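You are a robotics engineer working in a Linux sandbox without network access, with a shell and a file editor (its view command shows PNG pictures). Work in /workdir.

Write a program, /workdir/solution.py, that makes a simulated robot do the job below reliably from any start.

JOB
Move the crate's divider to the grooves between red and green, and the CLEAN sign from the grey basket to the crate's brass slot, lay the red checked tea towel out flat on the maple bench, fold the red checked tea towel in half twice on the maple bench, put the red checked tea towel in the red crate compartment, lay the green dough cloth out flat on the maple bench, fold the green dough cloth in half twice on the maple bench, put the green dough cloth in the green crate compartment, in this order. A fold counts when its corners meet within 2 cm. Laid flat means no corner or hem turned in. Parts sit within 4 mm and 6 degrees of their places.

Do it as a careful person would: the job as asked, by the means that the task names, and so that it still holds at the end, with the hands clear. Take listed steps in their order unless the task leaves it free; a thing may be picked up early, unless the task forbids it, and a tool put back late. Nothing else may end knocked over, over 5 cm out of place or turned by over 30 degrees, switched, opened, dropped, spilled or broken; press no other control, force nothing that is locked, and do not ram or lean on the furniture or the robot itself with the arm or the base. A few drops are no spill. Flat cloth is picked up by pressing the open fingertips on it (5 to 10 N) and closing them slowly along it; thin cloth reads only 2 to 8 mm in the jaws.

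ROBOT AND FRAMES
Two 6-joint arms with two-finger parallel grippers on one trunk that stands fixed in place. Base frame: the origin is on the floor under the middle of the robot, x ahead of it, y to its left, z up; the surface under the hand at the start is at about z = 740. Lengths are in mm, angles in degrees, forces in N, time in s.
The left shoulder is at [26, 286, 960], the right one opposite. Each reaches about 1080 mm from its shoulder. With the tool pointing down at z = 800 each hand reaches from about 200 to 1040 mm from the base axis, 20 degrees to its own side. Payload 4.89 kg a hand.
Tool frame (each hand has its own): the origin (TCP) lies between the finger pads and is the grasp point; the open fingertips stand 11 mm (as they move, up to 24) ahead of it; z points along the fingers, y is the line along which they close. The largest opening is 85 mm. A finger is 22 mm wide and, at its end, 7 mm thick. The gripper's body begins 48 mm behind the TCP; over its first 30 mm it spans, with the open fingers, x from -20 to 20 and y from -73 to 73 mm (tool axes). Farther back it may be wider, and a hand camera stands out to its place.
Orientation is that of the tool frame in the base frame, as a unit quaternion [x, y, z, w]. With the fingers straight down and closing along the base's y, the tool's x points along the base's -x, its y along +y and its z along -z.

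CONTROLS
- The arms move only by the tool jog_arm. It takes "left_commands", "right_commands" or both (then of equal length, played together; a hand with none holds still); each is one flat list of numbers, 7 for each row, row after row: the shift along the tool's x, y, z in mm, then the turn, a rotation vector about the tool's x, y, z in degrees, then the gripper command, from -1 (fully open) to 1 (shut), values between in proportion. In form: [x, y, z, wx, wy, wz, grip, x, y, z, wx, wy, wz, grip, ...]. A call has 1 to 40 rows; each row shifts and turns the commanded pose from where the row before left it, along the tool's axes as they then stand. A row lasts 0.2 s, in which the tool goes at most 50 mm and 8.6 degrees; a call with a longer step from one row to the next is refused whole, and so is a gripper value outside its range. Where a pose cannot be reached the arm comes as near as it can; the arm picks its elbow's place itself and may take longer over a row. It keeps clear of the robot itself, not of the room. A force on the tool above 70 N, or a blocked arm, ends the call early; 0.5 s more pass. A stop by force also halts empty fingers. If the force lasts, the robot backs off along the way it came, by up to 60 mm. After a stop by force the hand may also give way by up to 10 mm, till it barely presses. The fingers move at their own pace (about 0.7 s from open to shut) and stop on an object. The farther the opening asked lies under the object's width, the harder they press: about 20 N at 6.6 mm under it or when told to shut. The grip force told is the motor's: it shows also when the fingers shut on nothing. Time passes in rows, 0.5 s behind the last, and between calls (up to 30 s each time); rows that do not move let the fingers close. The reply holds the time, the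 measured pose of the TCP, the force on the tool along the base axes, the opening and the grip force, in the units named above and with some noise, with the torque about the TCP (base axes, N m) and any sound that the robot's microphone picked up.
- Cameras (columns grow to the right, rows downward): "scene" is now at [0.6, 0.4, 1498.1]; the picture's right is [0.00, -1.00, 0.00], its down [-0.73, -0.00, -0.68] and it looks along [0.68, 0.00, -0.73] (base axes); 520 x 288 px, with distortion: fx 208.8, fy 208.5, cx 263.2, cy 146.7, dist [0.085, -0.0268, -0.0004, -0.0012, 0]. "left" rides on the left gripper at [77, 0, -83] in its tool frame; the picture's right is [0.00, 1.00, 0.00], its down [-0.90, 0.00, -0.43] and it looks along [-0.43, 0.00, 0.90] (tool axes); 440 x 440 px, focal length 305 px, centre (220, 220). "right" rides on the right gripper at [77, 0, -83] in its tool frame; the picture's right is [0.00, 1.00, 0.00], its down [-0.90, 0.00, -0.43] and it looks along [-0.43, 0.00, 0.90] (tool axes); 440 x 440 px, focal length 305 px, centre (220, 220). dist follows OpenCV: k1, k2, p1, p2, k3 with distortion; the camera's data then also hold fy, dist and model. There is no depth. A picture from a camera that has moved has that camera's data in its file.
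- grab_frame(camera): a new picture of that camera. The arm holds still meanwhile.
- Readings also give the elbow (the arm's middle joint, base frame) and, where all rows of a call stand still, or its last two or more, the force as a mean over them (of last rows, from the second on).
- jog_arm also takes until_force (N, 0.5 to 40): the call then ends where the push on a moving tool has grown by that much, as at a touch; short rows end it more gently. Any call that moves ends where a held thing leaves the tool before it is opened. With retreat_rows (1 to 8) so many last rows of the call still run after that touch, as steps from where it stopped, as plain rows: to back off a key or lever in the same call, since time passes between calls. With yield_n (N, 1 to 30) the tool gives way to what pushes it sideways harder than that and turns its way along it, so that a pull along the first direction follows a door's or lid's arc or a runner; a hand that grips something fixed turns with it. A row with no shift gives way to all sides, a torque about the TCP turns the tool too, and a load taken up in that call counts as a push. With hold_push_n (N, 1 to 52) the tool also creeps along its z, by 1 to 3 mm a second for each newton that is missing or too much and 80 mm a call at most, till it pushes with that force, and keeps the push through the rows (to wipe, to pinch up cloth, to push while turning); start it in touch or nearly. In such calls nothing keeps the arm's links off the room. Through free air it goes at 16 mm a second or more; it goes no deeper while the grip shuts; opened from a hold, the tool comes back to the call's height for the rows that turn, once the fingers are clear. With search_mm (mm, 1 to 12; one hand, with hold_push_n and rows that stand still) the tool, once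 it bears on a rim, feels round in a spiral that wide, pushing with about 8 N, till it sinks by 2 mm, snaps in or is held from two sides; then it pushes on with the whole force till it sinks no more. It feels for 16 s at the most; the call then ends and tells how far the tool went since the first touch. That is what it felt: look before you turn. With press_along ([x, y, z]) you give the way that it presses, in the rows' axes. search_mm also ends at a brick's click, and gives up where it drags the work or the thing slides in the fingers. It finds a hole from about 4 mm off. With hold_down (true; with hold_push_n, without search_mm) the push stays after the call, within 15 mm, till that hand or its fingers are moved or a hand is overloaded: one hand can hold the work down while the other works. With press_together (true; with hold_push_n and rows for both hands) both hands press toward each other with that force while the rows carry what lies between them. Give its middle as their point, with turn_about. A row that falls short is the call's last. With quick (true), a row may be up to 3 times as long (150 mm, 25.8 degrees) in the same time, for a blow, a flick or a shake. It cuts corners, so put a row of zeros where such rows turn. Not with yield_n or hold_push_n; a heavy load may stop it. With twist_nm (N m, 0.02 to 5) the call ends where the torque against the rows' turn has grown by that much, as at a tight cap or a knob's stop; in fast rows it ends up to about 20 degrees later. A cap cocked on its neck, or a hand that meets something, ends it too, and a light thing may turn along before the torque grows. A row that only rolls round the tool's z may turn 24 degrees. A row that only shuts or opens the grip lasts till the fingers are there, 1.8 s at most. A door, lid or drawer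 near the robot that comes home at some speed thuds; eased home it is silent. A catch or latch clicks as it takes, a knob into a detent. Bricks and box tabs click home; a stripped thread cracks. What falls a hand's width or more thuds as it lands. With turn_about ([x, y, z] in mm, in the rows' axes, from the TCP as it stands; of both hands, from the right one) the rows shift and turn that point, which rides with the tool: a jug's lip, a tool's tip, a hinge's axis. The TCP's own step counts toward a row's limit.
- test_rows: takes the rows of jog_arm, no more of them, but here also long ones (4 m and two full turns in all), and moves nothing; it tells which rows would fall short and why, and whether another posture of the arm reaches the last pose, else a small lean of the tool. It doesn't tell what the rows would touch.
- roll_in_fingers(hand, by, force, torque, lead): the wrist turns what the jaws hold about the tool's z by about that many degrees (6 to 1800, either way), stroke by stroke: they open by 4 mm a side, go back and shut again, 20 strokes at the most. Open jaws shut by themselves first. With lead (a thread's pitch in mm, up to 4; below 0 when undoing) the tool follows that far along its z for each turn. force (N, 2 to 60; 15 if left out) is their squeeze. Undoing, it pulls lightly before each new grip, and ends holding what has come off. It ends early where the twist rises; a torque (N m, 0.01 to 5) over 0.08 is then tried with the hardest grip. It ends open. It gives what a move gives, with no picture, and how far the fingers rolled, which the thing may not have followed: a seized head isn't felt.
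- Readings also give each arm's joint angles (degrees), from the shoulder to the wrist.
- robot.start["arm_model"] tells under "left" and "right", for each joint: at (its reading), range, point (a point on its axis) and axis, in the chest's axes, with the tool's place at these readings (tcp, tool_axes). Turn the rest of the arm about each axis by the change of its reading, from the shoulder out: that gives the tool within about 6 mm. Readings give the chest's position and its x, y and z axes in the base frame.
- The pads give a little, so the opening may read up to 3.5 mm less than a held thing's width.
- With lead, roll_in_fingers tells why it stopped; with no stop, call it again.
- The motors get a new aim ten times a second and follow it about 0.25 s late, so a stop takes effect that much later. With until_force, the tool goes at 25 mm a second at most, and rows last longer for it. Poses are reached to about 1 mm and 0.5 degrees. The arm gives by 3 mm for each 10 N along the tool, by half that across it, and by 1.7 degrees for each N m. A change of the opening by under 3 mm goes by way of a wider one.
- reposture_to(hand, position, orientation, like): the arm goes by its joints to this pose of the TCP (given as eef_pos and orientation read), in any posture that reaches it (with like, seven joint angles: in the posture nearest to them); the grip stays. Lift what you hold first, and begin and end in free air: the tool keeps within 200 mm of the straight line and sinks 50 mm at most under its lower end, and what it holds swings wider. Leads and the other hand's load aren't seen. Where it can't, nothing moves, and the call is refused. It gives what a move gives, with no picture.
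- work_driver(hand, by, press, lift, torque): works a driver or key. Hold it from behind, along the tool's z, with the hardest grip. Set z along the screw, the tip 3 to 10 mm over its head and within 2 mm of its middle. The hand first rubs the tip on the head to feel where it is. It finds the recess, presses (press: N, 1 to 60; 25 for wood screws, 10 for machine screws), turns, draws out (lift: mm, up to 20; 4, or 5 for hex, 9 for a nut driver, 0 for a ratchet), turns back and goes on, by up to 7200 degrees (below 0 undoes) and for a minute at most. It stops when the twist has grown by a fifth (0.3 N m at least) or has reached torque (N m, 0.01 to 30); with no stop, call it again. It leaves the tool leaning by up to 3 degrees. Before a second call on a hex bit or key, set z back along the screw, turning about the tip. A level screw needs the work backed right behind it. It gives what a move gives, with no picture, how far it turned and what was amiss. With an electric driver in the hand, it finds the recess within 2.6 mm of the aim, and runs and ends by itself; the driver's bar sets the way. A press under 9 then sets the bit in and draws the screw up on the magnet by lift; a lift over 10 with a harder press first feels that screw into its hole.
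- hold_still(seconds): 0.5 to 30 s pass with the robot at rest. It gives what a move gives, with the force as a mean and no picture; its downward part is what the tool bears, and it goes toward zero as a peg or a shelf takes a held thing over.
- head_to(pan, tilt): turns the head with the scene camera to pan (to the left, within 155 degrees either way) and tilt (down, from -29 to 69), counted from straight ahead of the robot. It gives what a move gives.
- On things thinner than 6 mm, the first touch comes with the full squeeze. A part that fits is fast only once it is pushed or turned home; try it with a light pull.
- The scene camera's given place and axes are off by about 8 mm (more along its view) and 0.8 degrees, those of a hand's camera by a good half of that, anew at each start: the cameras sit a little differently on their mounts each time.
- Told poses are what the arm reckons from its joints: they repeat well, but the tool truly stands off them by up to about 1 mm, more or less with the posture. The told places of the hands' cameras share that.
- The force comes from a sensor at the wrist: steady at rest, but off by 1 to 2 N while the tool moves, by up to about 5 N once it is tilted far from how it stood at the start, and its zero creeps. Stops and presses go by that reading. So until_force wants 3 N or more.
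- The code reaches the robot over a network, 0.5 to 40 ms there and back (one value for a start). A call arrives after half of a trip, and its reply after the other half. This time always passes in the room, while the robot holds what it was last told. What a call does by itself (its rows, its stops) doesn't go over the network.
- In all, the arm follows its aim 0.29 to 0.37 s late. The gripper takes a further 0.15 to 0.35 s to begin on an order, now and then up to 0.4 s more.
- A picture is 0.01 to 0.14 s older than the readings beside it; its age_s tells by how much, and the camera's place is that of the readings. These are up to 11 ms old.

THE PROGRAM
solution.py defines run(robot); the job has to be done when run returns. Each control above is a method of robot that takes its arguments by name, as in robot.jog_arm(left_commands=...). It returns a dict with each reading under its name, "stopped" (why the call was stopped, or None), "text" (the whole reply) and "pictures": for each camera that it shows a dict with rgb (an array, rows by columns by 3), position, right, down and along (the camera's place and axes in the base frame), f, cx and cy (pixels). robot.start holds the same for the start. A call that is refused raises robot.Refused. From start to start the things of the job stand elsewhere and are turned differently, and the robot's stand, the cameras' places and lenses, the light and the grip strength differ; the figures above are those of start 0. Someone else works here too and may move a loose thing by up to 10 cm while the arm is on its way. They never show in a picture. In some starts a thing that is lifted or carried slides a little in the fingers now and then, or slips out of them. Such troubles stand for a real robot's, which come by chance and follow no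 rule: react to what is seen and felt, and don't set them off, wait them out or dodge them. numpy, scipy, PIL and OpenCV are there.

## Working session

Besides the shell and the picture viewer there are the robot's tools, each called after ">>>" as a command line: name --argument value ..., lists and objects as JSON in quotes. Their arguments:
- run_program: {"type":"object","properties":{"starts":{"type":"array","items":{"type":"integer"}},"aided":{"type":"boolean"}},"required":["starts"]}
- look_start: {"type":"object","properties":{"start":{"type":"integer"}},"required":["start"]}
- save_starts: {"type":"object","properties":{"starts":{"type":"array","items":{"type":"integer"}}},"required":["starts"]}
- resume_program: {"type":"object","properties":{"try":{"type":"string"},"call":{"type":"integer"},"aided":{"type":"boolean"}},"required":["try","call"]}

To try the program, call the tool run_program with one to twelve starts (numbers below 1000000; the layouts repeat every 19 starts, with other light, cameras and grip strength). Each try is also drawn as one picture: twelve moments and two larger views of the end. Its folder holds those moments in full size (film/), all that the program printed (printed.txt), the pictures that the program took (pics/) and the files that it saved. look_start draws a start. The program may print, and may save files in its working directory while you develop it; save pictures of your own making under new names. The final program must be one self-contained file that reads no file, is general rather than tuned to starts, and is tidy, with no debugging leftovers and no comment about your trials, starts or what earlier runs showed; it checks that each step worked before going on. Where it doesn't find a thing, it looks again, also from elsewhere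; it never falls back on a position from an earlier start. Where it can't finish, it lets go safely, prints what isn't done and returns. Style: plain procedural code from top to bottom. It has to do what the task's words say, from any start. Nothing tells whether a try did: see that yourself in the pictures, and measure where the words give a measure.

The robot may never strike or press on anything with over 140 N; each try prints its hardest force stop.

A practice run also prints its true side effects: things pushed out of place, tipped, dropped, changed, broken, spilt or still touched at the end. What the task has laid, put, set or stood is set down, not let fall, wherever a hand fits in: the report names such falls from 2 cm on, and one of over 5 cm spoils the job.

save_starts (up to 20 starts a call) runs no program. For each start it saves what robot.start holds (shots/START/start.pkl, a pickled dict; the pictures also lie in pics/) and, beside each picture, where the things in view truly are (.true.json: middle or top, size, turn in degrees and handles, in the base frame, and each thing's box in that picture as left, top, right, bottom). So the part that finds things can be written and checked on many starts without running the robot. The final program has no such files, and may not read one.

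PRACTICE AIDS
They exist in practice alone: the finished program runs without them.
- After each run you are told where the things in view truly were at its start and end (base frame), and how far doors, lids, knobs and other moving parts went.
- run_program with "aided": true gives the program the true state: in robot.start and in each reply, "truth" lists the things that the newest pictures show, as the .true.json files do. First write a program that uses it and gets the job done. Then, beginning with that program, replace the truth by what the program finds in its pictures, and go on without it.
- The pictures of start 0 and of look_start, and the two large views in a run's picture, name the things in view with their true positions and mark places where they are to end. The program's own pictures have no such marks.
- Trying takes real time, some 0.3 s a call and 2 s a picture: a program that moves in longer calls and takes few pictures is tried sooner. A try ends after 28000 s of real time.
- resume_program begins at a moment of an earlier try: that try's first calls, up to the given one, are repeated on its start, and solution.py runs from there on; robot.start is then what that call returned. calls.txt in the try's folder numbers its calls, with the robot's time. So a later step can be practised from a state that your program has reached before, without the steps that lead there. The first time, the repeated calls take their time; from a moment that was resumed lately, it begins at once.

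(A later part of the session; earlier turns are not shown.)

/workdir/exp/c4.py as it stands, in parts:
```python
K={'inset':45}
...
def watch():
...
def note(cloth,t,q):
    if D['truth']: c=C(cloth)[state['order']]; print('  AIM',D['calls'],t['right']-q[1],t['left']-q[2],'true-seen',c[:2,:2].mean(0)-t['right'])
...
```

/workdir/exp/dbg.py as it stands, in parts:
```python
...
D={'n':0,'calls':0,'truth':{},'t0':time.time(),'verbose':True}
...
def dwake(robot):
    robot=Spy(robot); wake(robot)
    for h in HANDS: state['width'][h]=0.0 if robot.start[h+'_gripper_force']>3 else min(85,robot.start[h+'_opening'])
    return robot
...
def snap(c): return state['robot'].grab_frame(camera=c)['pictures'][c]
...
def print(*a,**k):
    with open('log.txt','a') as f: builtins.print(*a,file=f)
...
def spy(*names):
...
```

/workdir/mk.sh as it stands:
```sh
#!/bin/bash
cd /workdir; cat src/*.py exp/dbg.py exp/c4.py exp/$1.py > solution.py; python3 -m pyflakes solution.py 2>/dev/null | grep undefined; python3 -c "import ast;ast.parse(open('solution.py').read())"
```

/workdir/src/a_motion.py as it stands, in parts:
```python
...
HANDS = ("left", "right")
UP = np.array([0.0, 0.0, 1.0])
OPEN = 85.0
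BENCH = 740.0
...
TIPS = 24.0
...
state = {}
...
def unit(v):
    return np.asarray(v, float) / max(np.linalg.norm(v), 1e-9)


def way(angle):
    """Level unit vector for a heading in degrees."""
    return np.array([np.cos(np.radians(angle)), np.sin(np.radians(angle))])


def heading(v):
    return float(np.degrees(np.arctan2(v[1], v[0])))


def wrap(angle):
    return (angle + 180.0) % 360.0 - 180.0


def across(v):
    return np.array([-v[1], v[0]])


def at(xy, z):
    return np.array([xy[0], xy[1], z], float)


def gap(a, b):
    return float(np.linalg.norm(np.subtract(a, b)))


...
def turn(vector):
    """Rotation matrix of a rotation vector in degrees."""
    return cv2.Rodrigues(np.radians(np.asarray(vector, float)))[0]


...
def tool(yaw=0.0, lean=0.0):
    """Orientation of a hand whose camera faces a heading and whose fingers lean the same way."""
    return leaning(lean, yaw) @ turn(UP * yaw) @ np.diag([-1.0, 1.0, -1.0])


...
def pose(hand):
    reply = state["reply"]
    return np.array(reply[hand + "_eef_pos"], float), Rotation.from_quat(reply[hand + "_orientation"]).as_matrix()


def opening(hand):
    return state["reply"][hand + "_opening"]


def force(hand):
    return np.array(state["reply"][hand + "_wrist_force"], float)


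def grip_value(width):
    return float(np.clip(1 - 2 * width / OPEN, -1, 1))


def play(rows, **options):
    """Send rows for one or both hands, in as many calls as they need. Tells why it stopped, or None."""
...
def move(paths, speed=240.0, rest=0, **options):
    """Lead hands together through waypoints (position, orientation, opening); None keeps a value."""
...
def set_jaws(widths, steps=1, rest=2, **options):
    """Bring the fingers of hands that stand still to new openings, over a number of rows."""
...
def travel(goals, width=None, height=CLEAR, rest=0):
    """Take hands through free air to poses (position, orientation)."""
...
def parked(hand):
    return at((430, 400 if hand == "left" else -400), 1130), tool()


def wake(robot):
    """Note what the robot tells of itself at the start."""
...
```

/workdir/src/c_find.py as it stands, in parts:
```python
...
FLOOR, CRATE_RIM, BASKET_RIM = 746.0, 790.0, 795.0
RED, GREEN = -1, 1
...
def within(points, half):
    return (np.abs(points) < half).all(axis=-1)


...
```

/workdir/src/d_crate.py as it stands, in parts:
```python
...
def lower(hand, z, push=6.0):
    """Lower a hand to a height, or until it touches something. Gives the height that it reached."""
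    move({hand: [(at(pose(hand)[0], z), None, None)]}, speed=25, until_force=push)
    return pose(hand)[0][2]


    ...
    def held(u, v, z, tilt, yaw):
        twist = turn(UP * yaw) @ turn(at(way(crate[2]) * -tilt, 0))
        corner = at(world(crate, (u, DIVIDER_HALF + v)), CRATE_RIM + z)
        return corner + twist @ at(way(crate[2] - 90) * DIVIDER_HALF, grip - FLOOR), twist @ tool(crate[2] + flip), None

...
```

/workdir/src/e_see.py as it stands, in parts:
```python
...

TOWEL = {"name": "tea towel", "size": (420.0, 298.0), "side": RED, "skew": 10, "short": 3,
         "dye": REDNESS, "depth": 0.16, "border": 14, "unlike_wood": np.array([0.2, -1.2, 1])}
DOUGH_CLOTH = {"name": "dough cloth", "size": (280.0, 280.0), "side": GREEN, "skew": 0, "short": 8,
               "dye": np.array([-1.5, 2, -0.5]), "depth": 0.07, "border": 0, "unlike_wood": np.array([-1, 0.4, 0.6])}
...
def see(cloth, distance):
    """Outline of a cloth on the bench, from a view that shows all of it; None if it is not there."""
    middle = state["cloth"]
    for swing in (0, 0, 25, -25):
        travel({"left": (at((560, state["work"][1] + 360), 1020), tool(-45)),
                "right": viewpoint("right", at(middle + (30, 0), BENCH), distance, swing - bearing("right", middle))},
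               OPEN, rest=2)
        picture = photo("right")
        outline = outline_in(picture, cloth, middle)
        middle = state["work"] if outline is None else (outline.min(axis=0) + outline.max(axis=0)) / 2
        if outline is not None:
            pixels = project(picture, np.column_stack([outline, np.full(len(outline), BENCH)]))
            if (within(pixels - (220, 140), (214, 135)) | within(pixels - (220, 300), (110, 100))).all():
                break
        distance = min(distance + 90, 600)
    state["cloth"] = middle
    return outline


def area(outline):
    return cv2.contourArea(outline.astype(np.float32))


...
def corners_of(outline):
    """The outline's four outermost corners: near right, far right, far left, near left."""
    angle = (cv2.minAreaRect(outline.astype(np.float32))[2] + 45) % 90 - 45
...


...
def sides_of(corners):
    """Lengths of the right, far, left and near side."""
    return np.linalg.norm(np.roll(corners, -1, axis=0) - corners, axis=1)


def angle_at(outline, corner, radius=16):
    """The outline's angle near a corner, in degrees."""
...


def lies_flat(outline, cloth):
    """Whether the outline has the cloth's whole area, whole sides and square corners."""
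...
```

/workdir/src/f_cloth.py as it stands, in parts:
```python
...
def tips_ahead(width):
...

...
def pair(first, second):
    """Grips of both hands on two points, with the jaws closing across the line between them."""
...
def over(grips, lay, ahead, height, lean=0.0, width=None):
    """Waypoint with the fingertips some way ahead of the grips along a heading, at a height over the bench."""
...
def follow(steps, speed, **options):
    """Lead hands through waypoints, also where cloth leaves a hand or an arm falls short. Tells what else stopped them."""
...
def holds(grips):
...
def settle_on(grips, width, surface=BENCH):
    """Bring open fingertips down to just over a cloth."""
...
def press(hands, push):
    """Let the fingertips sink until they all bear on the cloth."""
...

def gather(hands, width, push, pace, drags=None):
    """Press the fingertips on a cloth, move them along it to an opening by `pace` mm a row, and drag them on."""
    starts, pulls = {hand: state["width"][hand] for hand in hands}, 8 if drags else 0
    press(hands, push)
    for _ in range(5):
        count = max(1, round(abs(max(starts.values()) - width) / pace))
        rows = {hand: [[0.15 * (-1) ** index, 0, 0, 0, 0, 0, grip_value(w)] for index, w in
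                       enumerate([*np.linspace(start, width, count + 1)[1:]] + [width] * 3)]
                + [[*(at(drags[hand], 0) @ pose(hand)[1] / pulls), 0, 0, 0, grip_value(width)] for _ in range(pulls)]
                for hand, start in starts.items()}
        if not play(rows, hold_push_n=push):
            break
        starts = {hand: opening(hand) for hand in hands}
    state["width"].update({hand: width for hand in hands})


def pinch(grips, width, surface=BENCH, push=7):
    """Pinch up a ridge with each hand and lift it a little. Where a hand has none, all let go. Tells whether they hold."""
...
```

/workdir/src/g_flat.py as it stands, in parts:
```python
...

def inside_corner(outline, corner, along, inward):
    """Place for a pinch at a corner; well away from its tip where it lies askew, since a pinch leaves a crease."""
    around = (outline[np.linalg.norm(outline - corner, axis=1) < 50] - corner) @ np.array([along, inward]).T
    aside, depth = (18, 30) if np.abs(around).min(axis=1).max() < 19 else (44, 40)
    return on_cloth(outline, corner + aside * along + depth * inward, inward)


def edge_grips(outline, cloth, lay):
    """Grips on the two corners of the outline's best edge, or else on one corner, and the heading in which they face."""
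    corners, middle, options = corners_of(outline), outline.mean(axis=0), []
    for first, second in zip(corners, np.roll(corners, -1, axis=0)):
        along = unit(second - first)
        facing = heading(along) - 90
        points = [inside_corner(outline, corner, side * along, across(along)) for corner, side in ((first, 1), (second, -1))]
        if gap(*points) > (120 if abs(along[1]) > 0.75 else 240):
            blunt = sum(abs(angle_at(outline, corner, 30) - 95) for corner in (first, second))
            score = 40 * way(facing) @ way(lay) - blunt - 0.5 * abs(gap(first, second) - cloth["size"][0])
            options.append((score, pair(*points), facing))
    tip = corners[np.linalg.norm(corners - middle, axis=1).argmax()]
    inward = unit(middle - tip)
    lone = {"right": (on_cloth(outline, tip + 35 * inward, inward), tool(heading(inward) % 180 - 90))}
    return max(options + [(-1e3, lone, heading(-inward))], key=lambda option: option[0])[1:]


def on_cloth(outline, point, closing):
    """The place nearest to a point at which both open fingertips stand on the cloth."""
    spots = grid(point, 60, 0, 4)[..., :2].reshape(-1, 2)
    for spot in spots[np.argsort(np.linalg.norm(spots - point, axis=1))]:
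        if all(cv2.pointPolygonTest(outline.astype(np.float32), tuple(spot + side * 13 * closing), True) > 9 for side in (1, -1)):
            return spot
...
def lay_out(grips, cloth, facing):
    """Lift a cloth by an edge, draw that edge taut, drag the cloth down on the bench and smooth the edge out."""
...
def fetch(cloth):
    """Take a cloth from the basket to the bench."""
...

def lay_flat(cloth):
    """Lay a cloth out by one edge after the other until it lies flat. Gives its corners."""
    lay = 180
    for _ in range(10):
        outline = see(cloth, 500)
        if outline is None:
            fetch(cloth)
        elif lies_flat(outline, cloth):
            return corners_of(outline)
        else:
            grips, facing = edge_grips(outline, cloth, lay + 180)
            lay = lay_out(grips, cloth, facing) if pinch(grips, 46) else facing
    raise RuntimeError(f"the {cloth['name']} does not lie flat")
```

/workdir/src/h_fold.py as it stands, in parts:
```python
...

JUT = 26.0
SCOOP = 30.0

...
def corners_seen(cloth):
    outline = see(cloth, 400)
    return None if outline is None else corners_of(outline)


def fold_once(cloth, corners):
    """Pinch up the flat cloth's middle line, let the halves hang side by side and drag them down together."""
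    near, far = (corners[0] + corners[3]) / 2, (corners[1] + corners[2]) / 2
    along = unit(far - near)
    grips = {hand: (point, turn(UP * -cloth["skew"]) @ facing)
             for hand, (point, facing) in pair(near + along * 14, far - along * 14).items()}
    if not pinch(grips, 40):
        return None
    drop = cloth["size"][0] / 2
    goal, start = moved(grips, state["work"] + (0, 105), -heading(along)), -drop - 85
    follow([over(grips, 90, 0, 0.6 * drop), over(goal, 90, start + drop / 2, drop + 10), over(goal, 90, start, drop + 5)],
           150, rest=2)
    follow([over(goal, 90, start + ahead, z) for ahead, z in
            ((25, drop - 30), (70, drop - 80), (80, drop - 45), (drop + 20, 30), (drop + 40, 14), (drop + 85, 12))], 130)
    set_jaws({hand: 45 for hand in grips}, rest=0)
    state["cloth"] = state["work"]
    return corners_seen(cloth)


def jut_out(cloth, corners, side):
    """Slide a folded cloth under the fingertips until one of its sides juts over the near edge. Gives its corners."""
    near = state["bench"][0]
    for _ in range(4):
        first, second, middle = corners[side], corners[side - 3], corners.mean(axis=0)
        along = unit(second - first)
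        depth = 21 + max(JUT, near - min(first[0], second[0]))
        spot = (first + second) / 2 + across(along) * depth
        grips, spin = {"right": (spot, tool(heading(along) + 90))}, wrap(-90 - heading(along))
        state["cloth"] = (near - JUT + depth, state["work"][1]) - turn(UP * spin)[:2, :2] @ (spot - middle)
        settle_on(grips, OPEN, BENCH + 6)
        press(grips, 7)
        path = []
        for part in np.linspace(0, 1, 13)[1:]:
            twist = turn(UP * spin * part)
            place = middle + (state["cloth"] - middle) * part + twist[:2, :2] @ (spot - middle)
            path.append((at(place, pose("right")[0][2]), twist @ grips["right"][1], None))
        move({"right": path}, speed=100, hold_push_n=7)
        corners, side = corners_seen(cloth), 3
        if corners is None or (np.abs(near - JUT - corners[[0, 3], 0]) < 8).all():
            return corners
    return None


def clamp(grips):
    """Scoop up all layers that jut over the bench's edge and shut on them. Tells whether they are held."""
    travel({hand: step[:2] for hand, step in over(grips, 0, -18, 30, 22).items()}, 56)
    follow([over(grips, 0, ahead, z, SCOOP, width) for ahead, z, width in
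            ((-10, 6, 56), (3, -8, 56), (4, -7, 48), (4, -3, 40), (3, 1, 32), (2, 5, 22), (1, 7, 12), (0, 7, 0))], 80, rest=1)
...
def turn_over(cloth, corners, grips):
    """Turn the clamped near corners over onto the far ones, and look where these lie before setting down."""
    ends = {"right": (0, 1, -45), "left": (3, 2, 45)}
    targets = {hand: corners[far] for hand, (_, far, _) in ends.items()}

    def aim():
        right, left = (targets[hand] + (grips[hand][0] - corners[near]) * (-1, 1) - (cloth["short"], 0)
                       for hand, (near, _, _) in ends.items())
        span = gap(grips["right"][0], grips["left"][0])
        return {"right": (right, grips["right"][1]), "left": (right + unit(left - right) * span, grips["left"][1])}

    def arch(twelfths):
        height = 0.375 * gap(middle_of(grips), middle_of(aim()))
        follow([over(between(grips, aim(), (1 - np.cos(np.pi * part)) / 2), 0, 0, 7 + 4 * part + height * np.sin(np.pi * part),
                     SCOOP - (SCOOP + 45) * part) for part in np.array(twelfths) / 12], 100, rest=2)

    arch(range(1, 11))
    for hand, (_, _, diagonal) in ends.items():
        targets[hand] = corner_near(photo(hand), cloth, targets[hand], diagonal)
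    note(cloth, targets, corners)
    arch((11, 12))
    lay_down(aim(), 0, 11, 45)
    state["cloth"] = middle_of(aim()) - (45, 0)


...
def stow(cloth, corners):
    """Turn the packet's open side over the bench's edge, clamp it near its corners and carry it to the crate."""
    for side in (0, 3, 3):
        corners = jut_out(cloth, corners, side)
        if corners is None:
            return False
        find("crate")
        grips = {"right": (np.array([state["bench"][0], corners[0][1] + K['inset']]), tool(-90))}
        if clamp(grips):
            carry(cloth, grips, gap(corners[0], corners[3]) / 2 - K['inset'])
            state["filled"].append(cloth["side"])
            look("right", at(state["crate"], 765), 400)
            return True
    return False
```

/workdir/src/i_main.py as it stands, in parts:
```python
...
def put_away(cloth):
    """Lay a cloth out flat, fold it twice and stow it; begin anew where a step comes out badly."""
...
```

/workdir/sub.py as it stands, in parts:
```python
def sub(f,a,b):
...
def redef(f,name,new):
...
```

View /workdir/v/m.png

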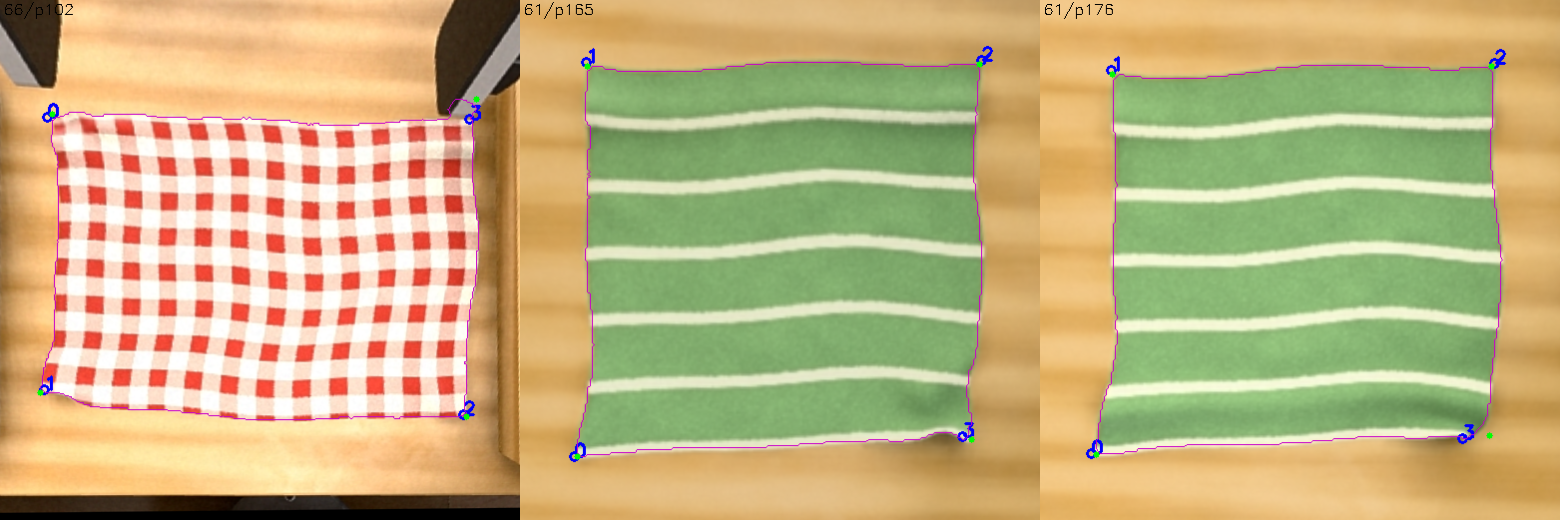

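```bash
cd /workdir && cat sub.py && python3 - <<'E'
from sub import *
f='src/e_see.py'
sub(f,'"side": RED, "skew": 10, "short": 3,','"side": RED, "short": 1,')
sub(f,'"side": GREEN, "skew": 0, "short": 8,','"side": GREEN, "short": 7,')
sub(f,'at(middle + (30, 0), BENCH)','at(middle + (distance / 8.5, 0), BENCH)')
sub(f,'within(pixels - (220, 140), (214, 135)) | within(pixels - (220, 300), (110, 100))','within(pixels - (220, 131), (214, 128)) | within(pixels - (220, 300), (92, 100))')
f='src/f_cloth.py'
redef(f,'gather','''def gather(hands, width, push, pace, drags=None):
    """Press the fingertips on a cloth, move them along it to an opening by `pace` mm a row, and drag them on."""
    starts, wait, pulls = {hand: state["width"][hand] for hand in hands}, 6, 8 if drags else 0
    for _ in range(5):
        count = max(1, round(abs(max(starts.values()) - width) / pace))
        rows = {hand: [[0.15 * (-1) ** index, 0, 0, 0, 0, 0, grip_value(w)] for index, w in
                       enumerate([start] * wait + [*np.linspace(start, width, count + 1)[1:]] + [width] * 3)]
                + [[*(at(drags[hand], 0) @ pose(hand)[1] / pulls), 0, 0, 0, grip_value(width)] for _ in range(pulls)]
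                for hand, start in starts.items()}
        if not play(rows, hold_push_n=push):
            break
        starts, wait = {hand: opening(hand) for hand in hands}, 0
    state["width"].update({hand: width for hand in hands})
''')
redef(f,'press','''def press(hand, push):
    """Let the fingertips sink until they bear on the cloth."""
    for _ in range(6):
        move({hand: []}, rest=6, hold_push_n=push)
        if force(hand)[2] > 0.6 * push:
            return
''')
f='src/g_flat.py'
s=open(f).read(); i=s.index('def inside_corner'); j=s.index('def edge_grips'); open(f,'w').write(s[:i]+s[j:])
redef(f,'edge_grips','''def edge_grips(outline, cloth, lay):
    """Grips just inside the two corners of the outline's best edge, and the heading in which that edge faces."""
    corners, options = corners_of(outline), []
    for first, second in zip(corners, np.roll(corners, -1, axis=0)):
        along = unit(second - first)
        facing = heading(along) - 90
        points = [on_cloth(outline, corner + side * 18 * along + 30 * across(along), across(along))
                  for corner, side in ((first, 1), (second, -1))]
        if gap(*points) > (120 if abs(along[1]) > 0.75 else 240):
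            blunt = sum(abs(angle_at(outline, corner, 30) - 95) for corner in (first, second))
            score = 40 * way(facing) @ way(lay) - blunt - 0.5 * abs(gap(first, second) - cloth["size"][0])
            options.append((score, pair(*points), facing))
    return max(options, key=lambda option: option[0])[1:] if options else corner_grip(outline)


def corner_grip(outline):
    """Grip of one hand on the outline's outermost corner, and the heading in which that corner points."""
    corners, middle = corners_of(outline), outline.mean(axis=0)
    tip = corners[(np.linalg.norm(corners - middle, axis=1) + corners @ (0.05, -0.05)).argmax()]
    inward = unit(middle - tip)
    return {"right": (on_cloth(outline, tip + 35 * inward, inward), tool((heading(inward) + 90) % 180))}, heading(-inward)
''')
redef(f,'lay_flat','''def lay_flat(cloth):
    """Lay a cloth out by one edge after the other until it lies flat. Gives its corners."""
    lay, shares = 180, [0.5]
    for _ in range(12):
        outline = see(cloth, 500)
        if outline is None:
            fetch(cloth)
        elif lies_flat(outline, cloth):
            return corners_of(outline)
        else:
            shares.append(area(outline) / np.prod(cloth["size"]))
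            doubled = shares[-1] < 0.7 and abs(shares[-1] - shares[-2]) < 0.05
            grips, facing = corner_grip(outline) if doubled else edge_grips(outline, cloth, lay + 180)
            lay = lay_out(grips, cloth, facing) if pinch(grips, 46) else facing
            if doubled:
                shares.append(0)
    raise RuntimeError(f"the {cloth['name']} does not lie flat")
''')
f='src/h_fold.py'
sub(f,'JUT = 26.0\nSCOOP = 30.0','JUT = 24.0\nINSET = 42.0')
sub(f,"corners[0][1] + K['inset']","corners[0][1] + INSET"); sub(f,"/ 2 - K['inset']","/ 2 - INSET")
sub(f,'    note(cloth, targets, corners)\n','')
sub(f,'''    grips = {hand: (point, turn(UP * -cloth["skew"]) @ facing)
             for hand, (point, facing) in pair(near + along * 14, far - along * 14).items()}''','''    skew = turn(UP * np.clip(0.9 * (corners[1] - corners[2]) @ along - 8, -10, 10))
    grips = {hand: (point, skew @ facing) for hand, (point, facing) in pair(near + along * 14, far - along * 14).items()}''')
sub(f,'see(cloth, 400)','see(cloth, 415)')
redef(f,'jut_out','''def jut_out(cloth, corners, side):
    """Slide a folded cloth under the fingertips until one of its sides juts over the near edge. Gives its corners.

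    The jutting hem droops into shade, so its place is reckoned from the far corners."""
    near, lengths = state["bench"][0], sides_of(corners)[[side - 3, side - 1]]
    for tolerance in (7, 9, 12):
        first, second, middle = corners[side], corners[side - 3], corners.mean(axis=0)
        along = unit(second - first)
        depth = 21 + max(JUT, near - min(first[0], second[0]))
        spot = (first + second) / 2 + across(along) * depth
        grips, spin = {"right": (spot, tool(heading(along) + 90))}, wrap(-90 - heading(along))
        state["cloth"] = (near - JUT + depth, state["work"][1]) - turn(UP * spin)[:2, :2] @ (spot - middle)
        settle_on(grips, OPEN, BENCH + 6)
        press("right", 7)
        path = []
        for part in np.linspace(0, 1, 13)[1:]:
            twist = turn(UP * spin * part)
            place = middle + (state["cloth"] - middle) * part + twist[:2, :2] @ (spot - middle)
            path.append((at(place, pose("right")[0][2]), twist @ grips["right"][1], None))
        move({"right": path}, speed=100, hold_push_n=7)
        corners, side = corners_seen(cloth), 3
        if corners is None:
            break
        corners[[0, 3], 0] = corners[[1, 2], 0] - lengths
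        if (np.abs(near - JUT - corners[[0, 3], 0]) < tolerance).all():
            return corners
    return None
''')
redef(f,'clamp','''def scoop_lean():
    """How far the fingers may lean away from the robot at the bench's edge, with the wrist clear of the trunk."""
    return np.interp(state["bench"][0], (250, 295), (24, 35))


def clamp(grips):
    """Bring the lower finger up under all layers that jut over the edge and shut on them. Tells whether they are held."""
    lean = scoop_lean()

    def lower_tip(ahead, height, width):
        tips = (ahead, height) + way(lean) * width / 2 + way(lean - 90) * (TIPS - tips_ahead(width))
        return over(grips, 0, *tips, lean, width)

    travel({hand: step[:2] for hand, step in lower_tip(-38, 12, 80).items()}, 80)
    follow([lower_tip(*step) for step in (
        (-35, -12, 80), (-23, -23, 80), (-11, -27, 80), (-8, -20, 72), (-7, -13, 64), (-7, -7, 56), (-6, -2, 48),
        (-5, 2, 40), (-4, 4, 32), (-3, 5, 24), (-2, 6, 16), (-1, 6.5, 8), (0, 7, 0))], 80, rest=1)
    if holds(grips):
        return True
    follow([lower_tip(*step) for step in ((-8, 0, 24), (-14, -6, 48), (-26, -12, 80), (-38, -10, 80), (-38, 30, 80))], 50)
    return False
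''')
sub(f,'SCOOP - (SCOOP + 45) * part)','scoop_lean() * (1 - part) - 45 * part)')
s=open('src/i_main.py').read()
s+='''

def let_go():
    """Set down whatever the hands hold, open them and take them away."""
    for hand in HANDS:
        if state["width"][hand] == 0 and opening(hand) > 0.8:
            lower(hand, FLOOR + TIPS, 5)
            set_jaws({hand: 30}, rest=0)
    travel({hand: parked(hand) for hand in HANDS}, OPEN)


def run(robot):
    wake(robot)
    steps = [("moving the divider", (survey, make_room, move_divider)),
             ("moving the CLEAN sign", (move_sign,)),
             ("folding and stowing the tea towel", (make_room, measure_edge, lambda: put_away(TOWEL))),
             ("folding and stowing the dough cloth", (lambda: put_away(DOUGH_CLOTH),)),
             ("sliding the crate and the basket back", (put_back,))]
    try:
        while steps:
            for action in steps[0][1]:
                action()
            steps.pop(0)
    except (RuntimeError, robot.Refused) as trouble:
        print(f"Stopped, since {trouble}. Not done: {', '.join(name for name, _ in steps)}.")
    let_go()
'''
open('src/i_main.py','w').write(s)
E
cat > exp/e29.py <<'E'
real_run=run
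@guarded
def run(robot):
    robot=dwake(robot); D['verbose']=False; watch(); spy('ease_divider_in','feel_sign_in','height_of','take')
    f=follow
    def g(steps,speed,**k):
        r=f(steps,speed,**k); w=sys._getframe(1).f_code.co_name
        if w=='carry' and speed==120: snap('right'); snap('scene'); print('  hang',opening('right'))
        if w=='clamp': snap('right')
        return r
    globals()['follow']=g
    real_run(robot)
E
cat > dg.sh <<'E'
#!/bin/bash
for d in $(ls -d /workdir/runs/$(printf %03d $1)_* | sort -V); do echo "#### ${d##*start}"; grep -h "^==\|^##\|^Stopped\|Error\|  CL\|left the tool\|reach\|blocked${2:+\\|$2}" $d/log.txt | sed -E 's/ F\[[^]]*\]//g; s/ g[0-9.]+//g; s/stopped in //; s/the held thing left the tool.*/LEFT/' | cut -c1-150; done
E
chmod +x dg.sh; ./mk.sh e29
```

```text
def sub(f,a,b):
    f=f if '/' in f else 'src/'+f
    s=open('/workdir/'+f).read(); assert s.count(a)==1,(f,a,s.count(a)); open('/workdir/'+f,'w').write(s.replace(a,b))
def redef(f,name,new):
    import re
    f=f if '/' in f else 'src/'+f
    s=open('/workdir/'+f).read(); m=re.search(r'^def %s\(.*?(?=^\S(?!\s*\))|\Z)'%name,s[0:],re.S|re.M) 
    a=s.index('def %s('%name); m=re.search(r'\n\n\n(?=\S)',s[a:]); b=a+m.start()+1 if m else len(s)
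    open('/workdir/'+f,'w').write(s[:a]+new.lstrip('\n')+s[b:] if new else s[:a]+s[b+2:])
```

```bash
cd /workdir && python3 - <<'E'
from sub import *
sub('g_flat.py','tool((heading(inward) + 90) % 180)','tool(heading(inward) % 180 - 90)')
E
./mk.sh e29
```

```text
(no output)
```

>>> run_program --starts '[41,42,47,48,49,50,51,52,55,63]' --aided true

```text
start 41: the program ran to its end; ended at 543 s after 220 calls; force stops 0; side effects: none; picture: runs/051_start41/film.png
truly, at the start (base frame, mm): linen crate middle [657.0, -360.0, 765.0], turned 56.0 degrees; crate divider middle [518.0, -267.0, 779.0], turned 56.0 degrees; clean sign middle [387.0, 401.0, 781.0], turned -102.0 degrees; red checked tea towel middle [662.0, 343.0, 759.0], its own corners [[781.0, 429.0, 746.0], [590.0, 471.0, 767.0], [571.0, 252.0, 747.0], [726.0, 221.0, 749.0]], 33% lying open; maple bench top [760.0, 40.0, 740.0], turned 90.0 degrees; red crate compartment top [575.0, -305.0, 746.0], turned 56.0 degrees; green dough cloth middle [494.0, 380.0, 758.0], its own corners [[586.0, 445.0, 767.0], [421.0, 492.0, 753.0], [383.0, 301.0, 745.0], [566.0, 266.0, 745.0]], 46% lying open; green crate compartment top [740.0, -415.0, 746.0], turned 56.0 degrees; grey wash basket middle [576.0, 361.0, 767.0], turned -102.0 degrees
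truly, at the end (base frame, mm): linen crate middle [659.0, -359.0, 765.0], turned 57.0 degrees; crate divider middle [665.0, -362.0, 779.0], turned 57.0 degrees; clean sign middle [823.0, -466.0, 781.0], turned 57.0 degrees; red checked tea towel middle [590.0, -307.0, 752.0], its own corners [[582.0, -429.0, 747.0], [588.0, -422.0, 754.0], [592.0, -434.0, 749.0], [576.0, -430.0, 749.0]], 27% lying open; maple bench top [760.0, 40.0, 740.0], turned 90.0 degrees; red crate compartment top [577.0, -305.0, 746.0], turned 57.0 degrees; green dough cloth middle [748.0, -415.0, 752.0], its own corners [[751.0, -507.0, 752.0], [757.0, -501.0, 747.0], [754.0, -510.0, 749.0], [755.0, -507.0, 750.0]], 28% lying open; green crate compartment top [742.0, -414.0, 746.0], turned 57.0 degrees; grey wash basket middle [574.0, 361.0, 767.0], turned -101.0 degrees

start 42: the program ran to its end; ended at 527 s after 219 calls; force stops 0; side effects: none; picture: runs/051_start42/film.png
truly, at the start (base frame, mm): linen crate middle [749.0, -103.0, 765.0], turned -85.0 degrees; crate divider middle [916.0, -89.0, 779.0], turned -85.0 degrees; clean sign middle [426.0, 514.0, 781.0], turned -92.0 degrees; red checked tea towel middle [707.0, 504.0, 759.0], its own corners [[809.0, 609.0, 746.0], [614.0, 618.0, 768.0], [632.0, 398.0, 747.0], [790.0, 394.0, 749.0]], 32% lying open; maple bench top [810.0, 190.0, 740.0], turned 90.0 degrees; red crate compartment top [847.0, -94.0, 746.0], turned -85.0 degrees; green dough cloth middle [535.0, 511.0, 758.0], its own corners [[614.0, 590.0, 767.0], [444.0, 609.0, 753.0], [439.0, 415.0, 745.0], [625.0, 412.0, 745.0]], 46% lying open; green crate compartment top [650.0, -111.0, 746.0], turned -85.0 degrees; grey wash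 basket middle [618.0, 507.0, 767.0], turned -92.0 degrees
truly, at the end (base frame, mm): linen crate middle [748.0, -104.0, 765.0], turned -85.0 degrees; crate divider middle [742.0, -106.0, 779.0], turned -85.0 degrees; clean sign middle [554.0, -121.0, 781.0], turned -85.0 degrees; red checked tea towel middle [855.0, -90.0, 751.0], its own corners [[918.0, -194.0, 747.0], [913.0, -189.0, 755.0], [923.0, -193.0, 748.0], [918.0, -198.0, 749.0]], 27% lying open; maple bench top [810.0, 190.0, 740.0], turned 90.0 degrees; red crate compartment top [847.0, -96.0, 746.0], turned -85.0 degrees; green dough cloth middle [659.0, -107.0, 752.0], its own corners [[727.0, -171.0, 753.0], [705.0, -174.0, 747.0], [708.0, -184.0, 748.0], [728.0, -175.0, 747.0]], 28% lying open; green crate compartment top [649.0, -113.0, 746.0], turned -85.0 degrees; grey wash basket middle [619.0, 506.0, 767.0], turned -92.0 degrees

start 47: the program ran to its end; ended at 172 s after 92 calls; force stops 0; side effects: none; picture: runs/051_start47/film.png
truly, at the start (base frame, mm): linen crate middle [706.0, -253.0, 765.0], turned 88.0 degrees; crate divider middle [539.0, -246.0, 779.0], turned 88.0 degrees; clean sign middle [489.0, 505.0, 781.0], turned -95.0 degrees; red checked tea towel middle [770.0, 483.0, 759.0], its own corners [[877.0, 583.0, 746.0], [682.0, 601.0, 768.0], [691.0, 380.0, 747.0], [848.0, 369.0, 749.0]], 32% lying open; maple bench top [860.0, 190.0, 740.0], turned 90.0 degrees; red crate compartment top [607.0, -249.0, 746.0], turned 88.0 degrees; green dough cloth middle [598.0, 497.0, 758.0], its own corners [[682.0, 573.0, 766.0], [512.0, 599.0, 753.0], [498.0, 406.0, 745.0], [684.0, 394.0, 745.0]], 46% lying open; green crate compartment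 top [805.0, -258.0, 746.0], turned 88.0 degrees; grey wash basket middle [682.0, 490.0, 767.0], turned -95.0 degrees
truly, at the end (base frame, mm): linen crate middle [699.0, -345.0, 765.0], turned 90.0 degrees; crate divider middle [705.0, -346.0, 779.0], turned 90.0 degrees; clean sign middle [707.0, -104.0, 742.0], turned 154.0 degrees; red checked tea towel middle [764.0, 306.0, 759.0], its own corners [[863.0, 414.0, 746.0], [667.0, 417.0, 767.0], [693.0, 198.0, 747.0], [851.0, 198.0, 749.0]], 33% lying open; maple bench top [860.0, 190.0, 740.0], turned 90.0 degrees; red crate compartment top [600.0, -345.0, 746.0], turned 90.0 degrees; green dough cloth middle [592.0, 307.0, 758.0], its own corners [[669.0, 390.0, 767.0], [498.0, 402.0, 753.0], [498.0, 207.0, 745.0], [685.0, 211.0, 745.0]], 47% lying open; green crate compartment top [798.0, -344.0, 746.0], turned 90.0 degrees

start 48: the program ran to its end; ended at 512 s after 207 calls; force stops 0; side effects: none; picture: runs/051_start48/film.png
truly, at the start (base frame, mm): linen crate middle [685.0, -289.0, 765.0], turned 82.0 degrees; crate divider middle [519.0, -266.0, 779.0], turned 82.0 degrees; clean sign middle [431.0, 454.0, 781.0], turned -96.0 degrees; red checked tea towel middle [710.0, 423.0, 759.0], its own corners [[820.0, 520.0, 746.0], [626.0, 544.0, 768.0], [628.0, 323.0, 747.0], [785.0, 307.0, 749.0]], 32% lying open; maple bench top [810.0, 140.0, 740.0], turned 90.0 degrees; red crate compartment top [587.0, -275.0, 746.0], turned 82.0 degrees; green dough cloth middle [539.0, 443.0, 758.0], its own corners [[623.0, 516.0, 769.0], [456.0, 548.0, 753.0], [437.0, 355.0, 745.0], [622.0, 337.0, 745.0]], 47% lying open; green crate compartment top [783.0, -303.0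, 746.0], turned 82.0 degrees; grey wash basket middle [623.0, 433.0, 767.0], turned -96.0 degrees
truly, at the end (base frame, mm): linen crate middle [685.0, -291.0, 765.0], turned 82.0 degrees; crate divider middle [691.0, -291.0, 779.0], turned 82.0 degrees; clean sign middle [877.0, -318.0, 781.0], turned 82.0 degrees; red checked tea towel middle [601.0, -273.0, 752.0], its own corners [[638.0, -388.0, 748.0], [641.0, -380.0, 753.0], [648.0, -390.0, 748.0], [635.0, -390.0, 749.0]], 27% lying open; maple bench top [810.0, 140.0, 740.0], turned 90.0 degrees; red crate compartment top [587.0, -277.0, 746.0], turned 82.0 degrees; green dough cloth middle [783.0, -315.0, 752.0], its own corners [[840.0, -387.0, 752.0], [792.0, -397.0, 747.0], [804.0, -407.0, 747.0], [843.0, -396.0, 747.0]], 30% lying open; green crate compartment top [783.0, -305.0, 746.0], turned 82.0 degrees; grey wash basket middle [622.0, 432.0, 767.0], turned -97.0 degrees

start 49: the program ran to its end; ended at 630 s after 236 calls; force stops 0; side effects: none; picture: runs/051_start49/film.png
truly, at the start (base frame, mm): linen crate middle [943.0, -299.0, 765.0], turned -144.0 degrees; crate divider middle [1042.0, -434.0, 779.0], turned -144.0 degrees; clean sign middle [434.0, 453.0, 781.0], turned -100.0 degrees; red checked tea towel middle [710.0, 403.0, 759.0], its own corners [[827.0, 493.0, 746.0], [634.0, 530.0, 768.0], [622.0, 309.0, 747.0], [777.0, 283.0, 749.0]], 33% lying open; maple bench top [810.0, 90.0, 740.0], turned 90.0 degrees; red crate compartment top [1001.0, -379.0, 746.0], turned -144.0 degrees; green dough cloth middle [541.0, 435.0, 758.0], its own corners [[632.0, 502.0, 766.0], [465.0, 545.0, 753.0], [433.0, 353.0, 745.0], [616.0, 324.0, 745.0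]], 46% lying open; green crate compartment top [884.0, -219.0, 746.0], turned -144.0 degrees; grey wash basket middle [623.0, 419.0, 767.0], turned -100.0 degrees
truly, at the end (base frame, mm): linen crate middle [944.0, -300.0, 765.0], turned -144.0 degrees; crate divider middle [939.0, -295.0, 779.0], turned -144.0 degrees; clean sign middle [830.0, -142.0, 781.0], turned -144.0 degrees; red checked tea towel middle [1007.0, -385.0, 752.0], its own corners [[949.0, -492.0, 748.0], [958.0, -490.0, 755.0], [955.0, -499.0, 753.0], [950.0, -493.0, 749.0]], 27% lying open; maple bench top [810.0, 90.0, 740.0], turned 90.0 degrees; red crate compartment top [1002.0, -380.0, 746.0], turned -144.0 degrees; green dough cloth middle [893.0, -229.0, 752.0], its own corners [[874.0, -315.0, 754.0], [871.0, -320.0, 747.0], [871.0, -322.0, 749.0], [877.0, -317.0, 750.0]], 28% lying open; green crate compartment top [886.0, -219.0, 746.0], turned -144.0 degrees; grey wash basket middle [623.0, 418.0, 767.0], turned -100.0 degrees
truly, parts that move: second window handle turns from 0 (shut) to 90 (open) degrees: 0 at the start, 0 to 0 on the way, 0 at the end

start 50: the program ran to its end; ended at 233 s after 121 calls; force stops 0; side effects: none; picture: runs/051_start50/film.png
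truly, at the start (base frame, mm): linen crate middle [649.0, -293.0, 765.0], turned 174.0 degrees; crate divider middle [631.0, -459.0, 779.0], turned 174.0 degrees; clean sign middle [339.0, 385.0, 781.0], turned -89.0 degrees; red checked tea towel middle [620.0, 389.0, 759.0], its own corners [[717.0, 498.0, 746.0], [522.0, 498.0, 768.0], [551.0, 280.0, 747.0], [709.0, 283.0, 749.0]], 32% lying open; maple bench top [710.0, 90.0, 740.0], turned 90.0 degrees; red crate compartment top [639.0, -391.0, 746.0], turned 174.0 degrees; green dough cloth middle [448.0, 388.0, 758.0], its own corners [[524.0, 471.0, 767.0], [353.0, 481.0, 753.0], [357.0, 287.0, 745.0], [543.0, 293.0, 745.0]], 46% lying open; green crate compartment top [659.0, -194.0, 746.0], turned 174.0 degrees; grey wash basket middle [532.0, 388.0, 767.0], turned -89.0 degrees
truly, at the end (base frame, mm): linen crate middle [577.0, -434.0, 765.0], turned 91.0 degrees; crate divider middle [585.0, -438.0, 801.0], turned 91.0 degrees; clean sign middle [357.0, 377.0, 781.0], turned -89.0 degrees; red checked tea towel middle [638.0, 380.0, 759.0], its own corners [[736.0, 490.0, 746.0], [540.0, 490.0, 768.0], [569.0, 271.0, 747.0], [727.0, 274.0, 749.0]], 33% lying open; maple bench top [710.0, 90.0, 740.0], turned 90.0 degrees; red crate compartment top [479.0, -435.0, 746.0], turned 91.0 degrees; green dough cloth middle [466.0, 379.0, 758.0], its own corners [[542.0, 463.0, 766.0], [370.0, 473.0, 754.0], [375.0, 278.0, 745.0], [561.0, 284.0, 745.0]], 46% lying open; green crate compartment top [677.0, -432.0, 746.0], turned 91.0 degrees; grey wash basket middle [550.0, 379.0, 767.0], turned -89.0 degrees

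start 51: the program ran to its end; ended at 915 s after 302 calls; force stops 0; side effects: none; picture: runs/051_start51/film.png
truly, at the start (base frame, mm): linen crate middle [796.0, -393.0, 765.0], turned -151.0 degrees; crate divider middle [878.0, -540.0, 779.0], turned -151.0 degrees; clean sign middle [440.0, 290.0, 781.0], turned -79.0 degrees; red checked tea towel middle [716.0, 343.0, 759.0], its own corners [[793.0, 468.0, 746.0], [600.0, 434.0, 768.0], [667.0, 223.0, 747.0], [822.0, 254.0, 749.0]], 32% lying open; maple bench top [810.0, -10.0, 740.0], turned 90.0 degrees; red crate compartment top [844.0, -479.0, 746.0], turned -151.0 degrees; green dough cloth middle [547.0, 312.0, 758.0], its own corners [[607.0, 407.0, 767.0], [437.0, 387.0, 753.0], [475.0, 197.0, 745.0], [656.0, 235.0, 745.0]], 46% lying open; green crate compartment top [748.0, -306.0, 746.0], turned -151.0 degrees; grey wash basket middle [629.0, 326.0, 767.0], turned -79.0 degrees
truly, at the end (base frame, mm): linen crate middle [798.0, -393.0, 765.0], turned -150.0 degrees; crate divider middle [794.0, -388.0, 779.0], turned -150.0 degrees; clean sign middle [700.0, -225.0, 781.0], turned -150.0 degrees; red checked tea towel middle [851.0, -486.0, 751.0], its own corners [[788.0, -589.0, 747.0], [791.0, -584.0, 754.0], [789.0, -591.0, 754.0], [784.0, -590.0, 749.0]], 27% lying open; maple bench top [810.0, -10.0, 740.0], turned 90.0 degrees; red crate compartment top [848.0, -478.0, 746.0], turned -150.0 degrees; green dough cloth middle [758.0, -319.0, 752.0], its own corners [[722.0, -403.0, 758.0], [733.0, -406.0, 747.0], [728.0, -409.0, 749.0], [731.0, -400.0, 757.0]], 28% lying open; green crate compartment top [748.0, -307.0, 746.0], turned -150.0 degrees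; grey wash basket middle [631.0, 327.0, 767.0], turned -80.0 degrees

start 52: the program ran to its end; ended at 622 s after 253 calls; force stops 0; side effects: none; picture: runs/051_start52/film.png
truly, at the start (base frame, mm): linen crate middle [710.0, -444.0, 765.0], turned 124.0 degrees; crate divider middle [572.0, -538.0, 779.0], turned 124.0 degrees; clean sign middle [434.0, 292.0, 781.0], turned -84.0 degrees; red checked tea towel middle [714.0, 320.0, 759.0], its own corners [[801.0, 438.0, 746.0], [606.0, 421.0, 768.0], [654.0, 206.0, 747.0], [811.0, 223.0, 749.0]], 33% lying open; maple bench top [810.0, -10.0, 740.0], turned 90.0 degrees; red crate compartment top [629.0, -499.0, 746.0], turned 124.0 degrees; green dough cloth middle [542.0, 304.0, 758.0], its own corners [[610.0, 394.0, 767.0], [439.0, 389.0, 753.0], [460.0, 196.0, 745.0], [645.0, 218.0, 745.0]], 46% lying open; green crate compartment top [792.0, -387.0, 746.0], turned 124.0 degrees; grey wash basket middle [626.0, 312.0, 767.0], turned -84.0 degrees
truly, at the end (base frame, mm): linen crate middle [683.0, -448.0, 765.0], turned 117.0 degrees; crate divider middle [688.0, -444.0, 779.0], turned 118.0 degrees; clean sign middle [856.0, -359.0, 781.0], turned 117.0 degrees; red checked tea towel middle [604.0, -485.0, 751.0], its own corners [[706.0, -552.0, 747.0], [698.0, -551.0, 755.0], [707.0, -553.0, 750.0], [706.0, -552.0, 749.0]], 27% lying open; maple bench top [810.0, -10.0, 740.0], turned 90.0 degrees; red crate compartment top [595.0, -494.0, 746.0], turned 117.0 degrees; green dough cloth middle [768.0, -399.0, 752.0], its own corners [[845.0, -432.0, 753.0], [853.0, -433.0, 747.0], [861.0, -437.0, 749.0], [854.0, -434.0, 750.0]], 29% lying open; green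 crate compartment top [771.0, -402.0, 746.0], turned 117.0 degrees; grey wash basket middle [626.0, 312.0, 767.0], turned -84.0 degrees

start 55: the program ran to its end; ended at 893 s after 310 calls; force stops 0; side effects: none; picture: runs/051_start55/film.png
truly, at the start (base frame, mm): linen crate middle [724.0, -281.0, 765.0], turned 57.0 degrees; crate divider middle [583.0, -190.0, 779.0], turned 57.0 degrees; clean sign middle [426.0, 359.0, 781.0], turned -93.0 degrees; red checked tea towel middle [707.0, 343.0, 759.0], its own corners [[812.0, 446.0, 746.0], [617.0, 459.0, 768.0], [630.0, 239.0, 747.0], [788.0, 232.0, 749.0]], 32% lying open; maple bench top [810.0, 90.0, 740.0], turned 90.0 degrees; red crate compartment top [641.0, -227.0, 746.0], turned 57.0 degrees; green dough cloth middle [535.0, 354.0, 758.0], its own corners [[617.0, 432.0, 766.0], [447.0, 454.0, 753.0], [438.0, 260.0, 745.0], [623.0, 253.0, 745.0]], 46% lying open; green crate compartment top [808.0, -335.0, 746.0], turned 57.0 degrees; grey wash basket middle [619.0, 348.0, 767.0], turned -93.0 degrees
truly, at the end (base frame, mm): linen crate middle [742.0, -295.0, 765.0], turned 56.0 degrees; crate divider middle [749.0, -298.0, 779.0], turned 56.0 degrees; clean sign middle [904.0, -403.0, 781.0], turned 56.0 degrees; red checked tea towel middle [671.0, -241.0, 751.0], its own corners [[665.0, -366.0, 747.0], [672.0, -354.0, 755.0], [668.0, -365.0, 755.0], [664.0, -363.0, 753.0]], 27% lying open; maple bench top [810.0, 90.0, 740.0], turned 90.0 degrees; red crate compartment top [660.0, -240.0, 746.0], turned 56.0 degrees; green dough cloth middle [827.0, -350.0, 752.0], its own corners [[830.0, -442.0, 769.0], [846.0, -434.0, 747.0], [842.0, -442.0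, 749.0], [840.0, -429.0, 760.0]], 29% lying open; green crate compartment top [825.0, -350.0, 746.0], turned 56.0 degrees; grey wash basket middle [619.0, 348.0, 767.0], turned -93.0 degrees

start 63: the program ran to its end; ended at 845 s after 341 calls; force stops 0; side effects: none; picture: runs/051_start63/film.png
truly, at the start (base frame, mm): linen crate middle [594.0, -353.0, 765.0], turned 48.0 degrees; crate divider middle [470.0, -240.0, 779.0], turned 48.0 degrees; clean sign middle [336.0, 366.0, 781.0], turned -89.0 degrees; red checked tea towel middle [617.0, 372.0, 759.0], its own corners [[713.0, 483.0, 746.0], [518.0, 481.0, 768.0], [549.0, 262.0, 747.0], [707.0, 267.0, 749.0]], 32% lying open; maple bench top [710.0, 90.0, 740.0], turned 90.0 degrees; red crate compartment top [521.0, -287.0, 746.0], turned 48.0 degrees; green dough cloth middle [445.0, 369.0, 758.0], its own corners [[519.0, 453.0, 768.0], [349.0, 462.0, 753.0], [355.0, 268.0, 745.0], [540.0, 275.0, 745.0]], 46% lying open; green crate compartment top [668.0, -420.0, 746.0], turned 48.0 degrees; grey wash basket middle [529.0, 370.0, 767.0], turned -89.0 degrees
truly, at the end (base frame, mm): linen crate middle [569.0, -200.0, 765.0], turned 87.0 degrees; crate divider middle [576.0, -199.0, 779.0], turned 87.0 degrees; clean sign middle [763.0, -211.0, 781.0], turned 87.0 degrees; red checked tea towel middle [411.0, 170.0, 743.0], its own corners [[556.0, 65.0, 742.0], [273.0, 79.0, 726.0], [265.0, 70.0, 742.0], [558.0, 71.0, 750.0]], 50% lying open; maple bench top [710.0, 90.0, 740.0], turned 90.0 degrees; red crate compartment top [470.0, -195.0, 746.0], turned 87.0 degrees; green dough cloth middle [481.0, 535.0, 757.0], its own corners [[585.0, 618.0, 745.0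], [387.0, 632.0, 754.0], [386.0, 435.0, 745.0], [584.0, 440.0, 745.0]], 51% lying open; green crate compartment top [668.0, -206.0, 746.0], turned 87.0 degrees; grey wash basket middle [564.0, 531.0, 767.0], turned -91.0 degrees
```

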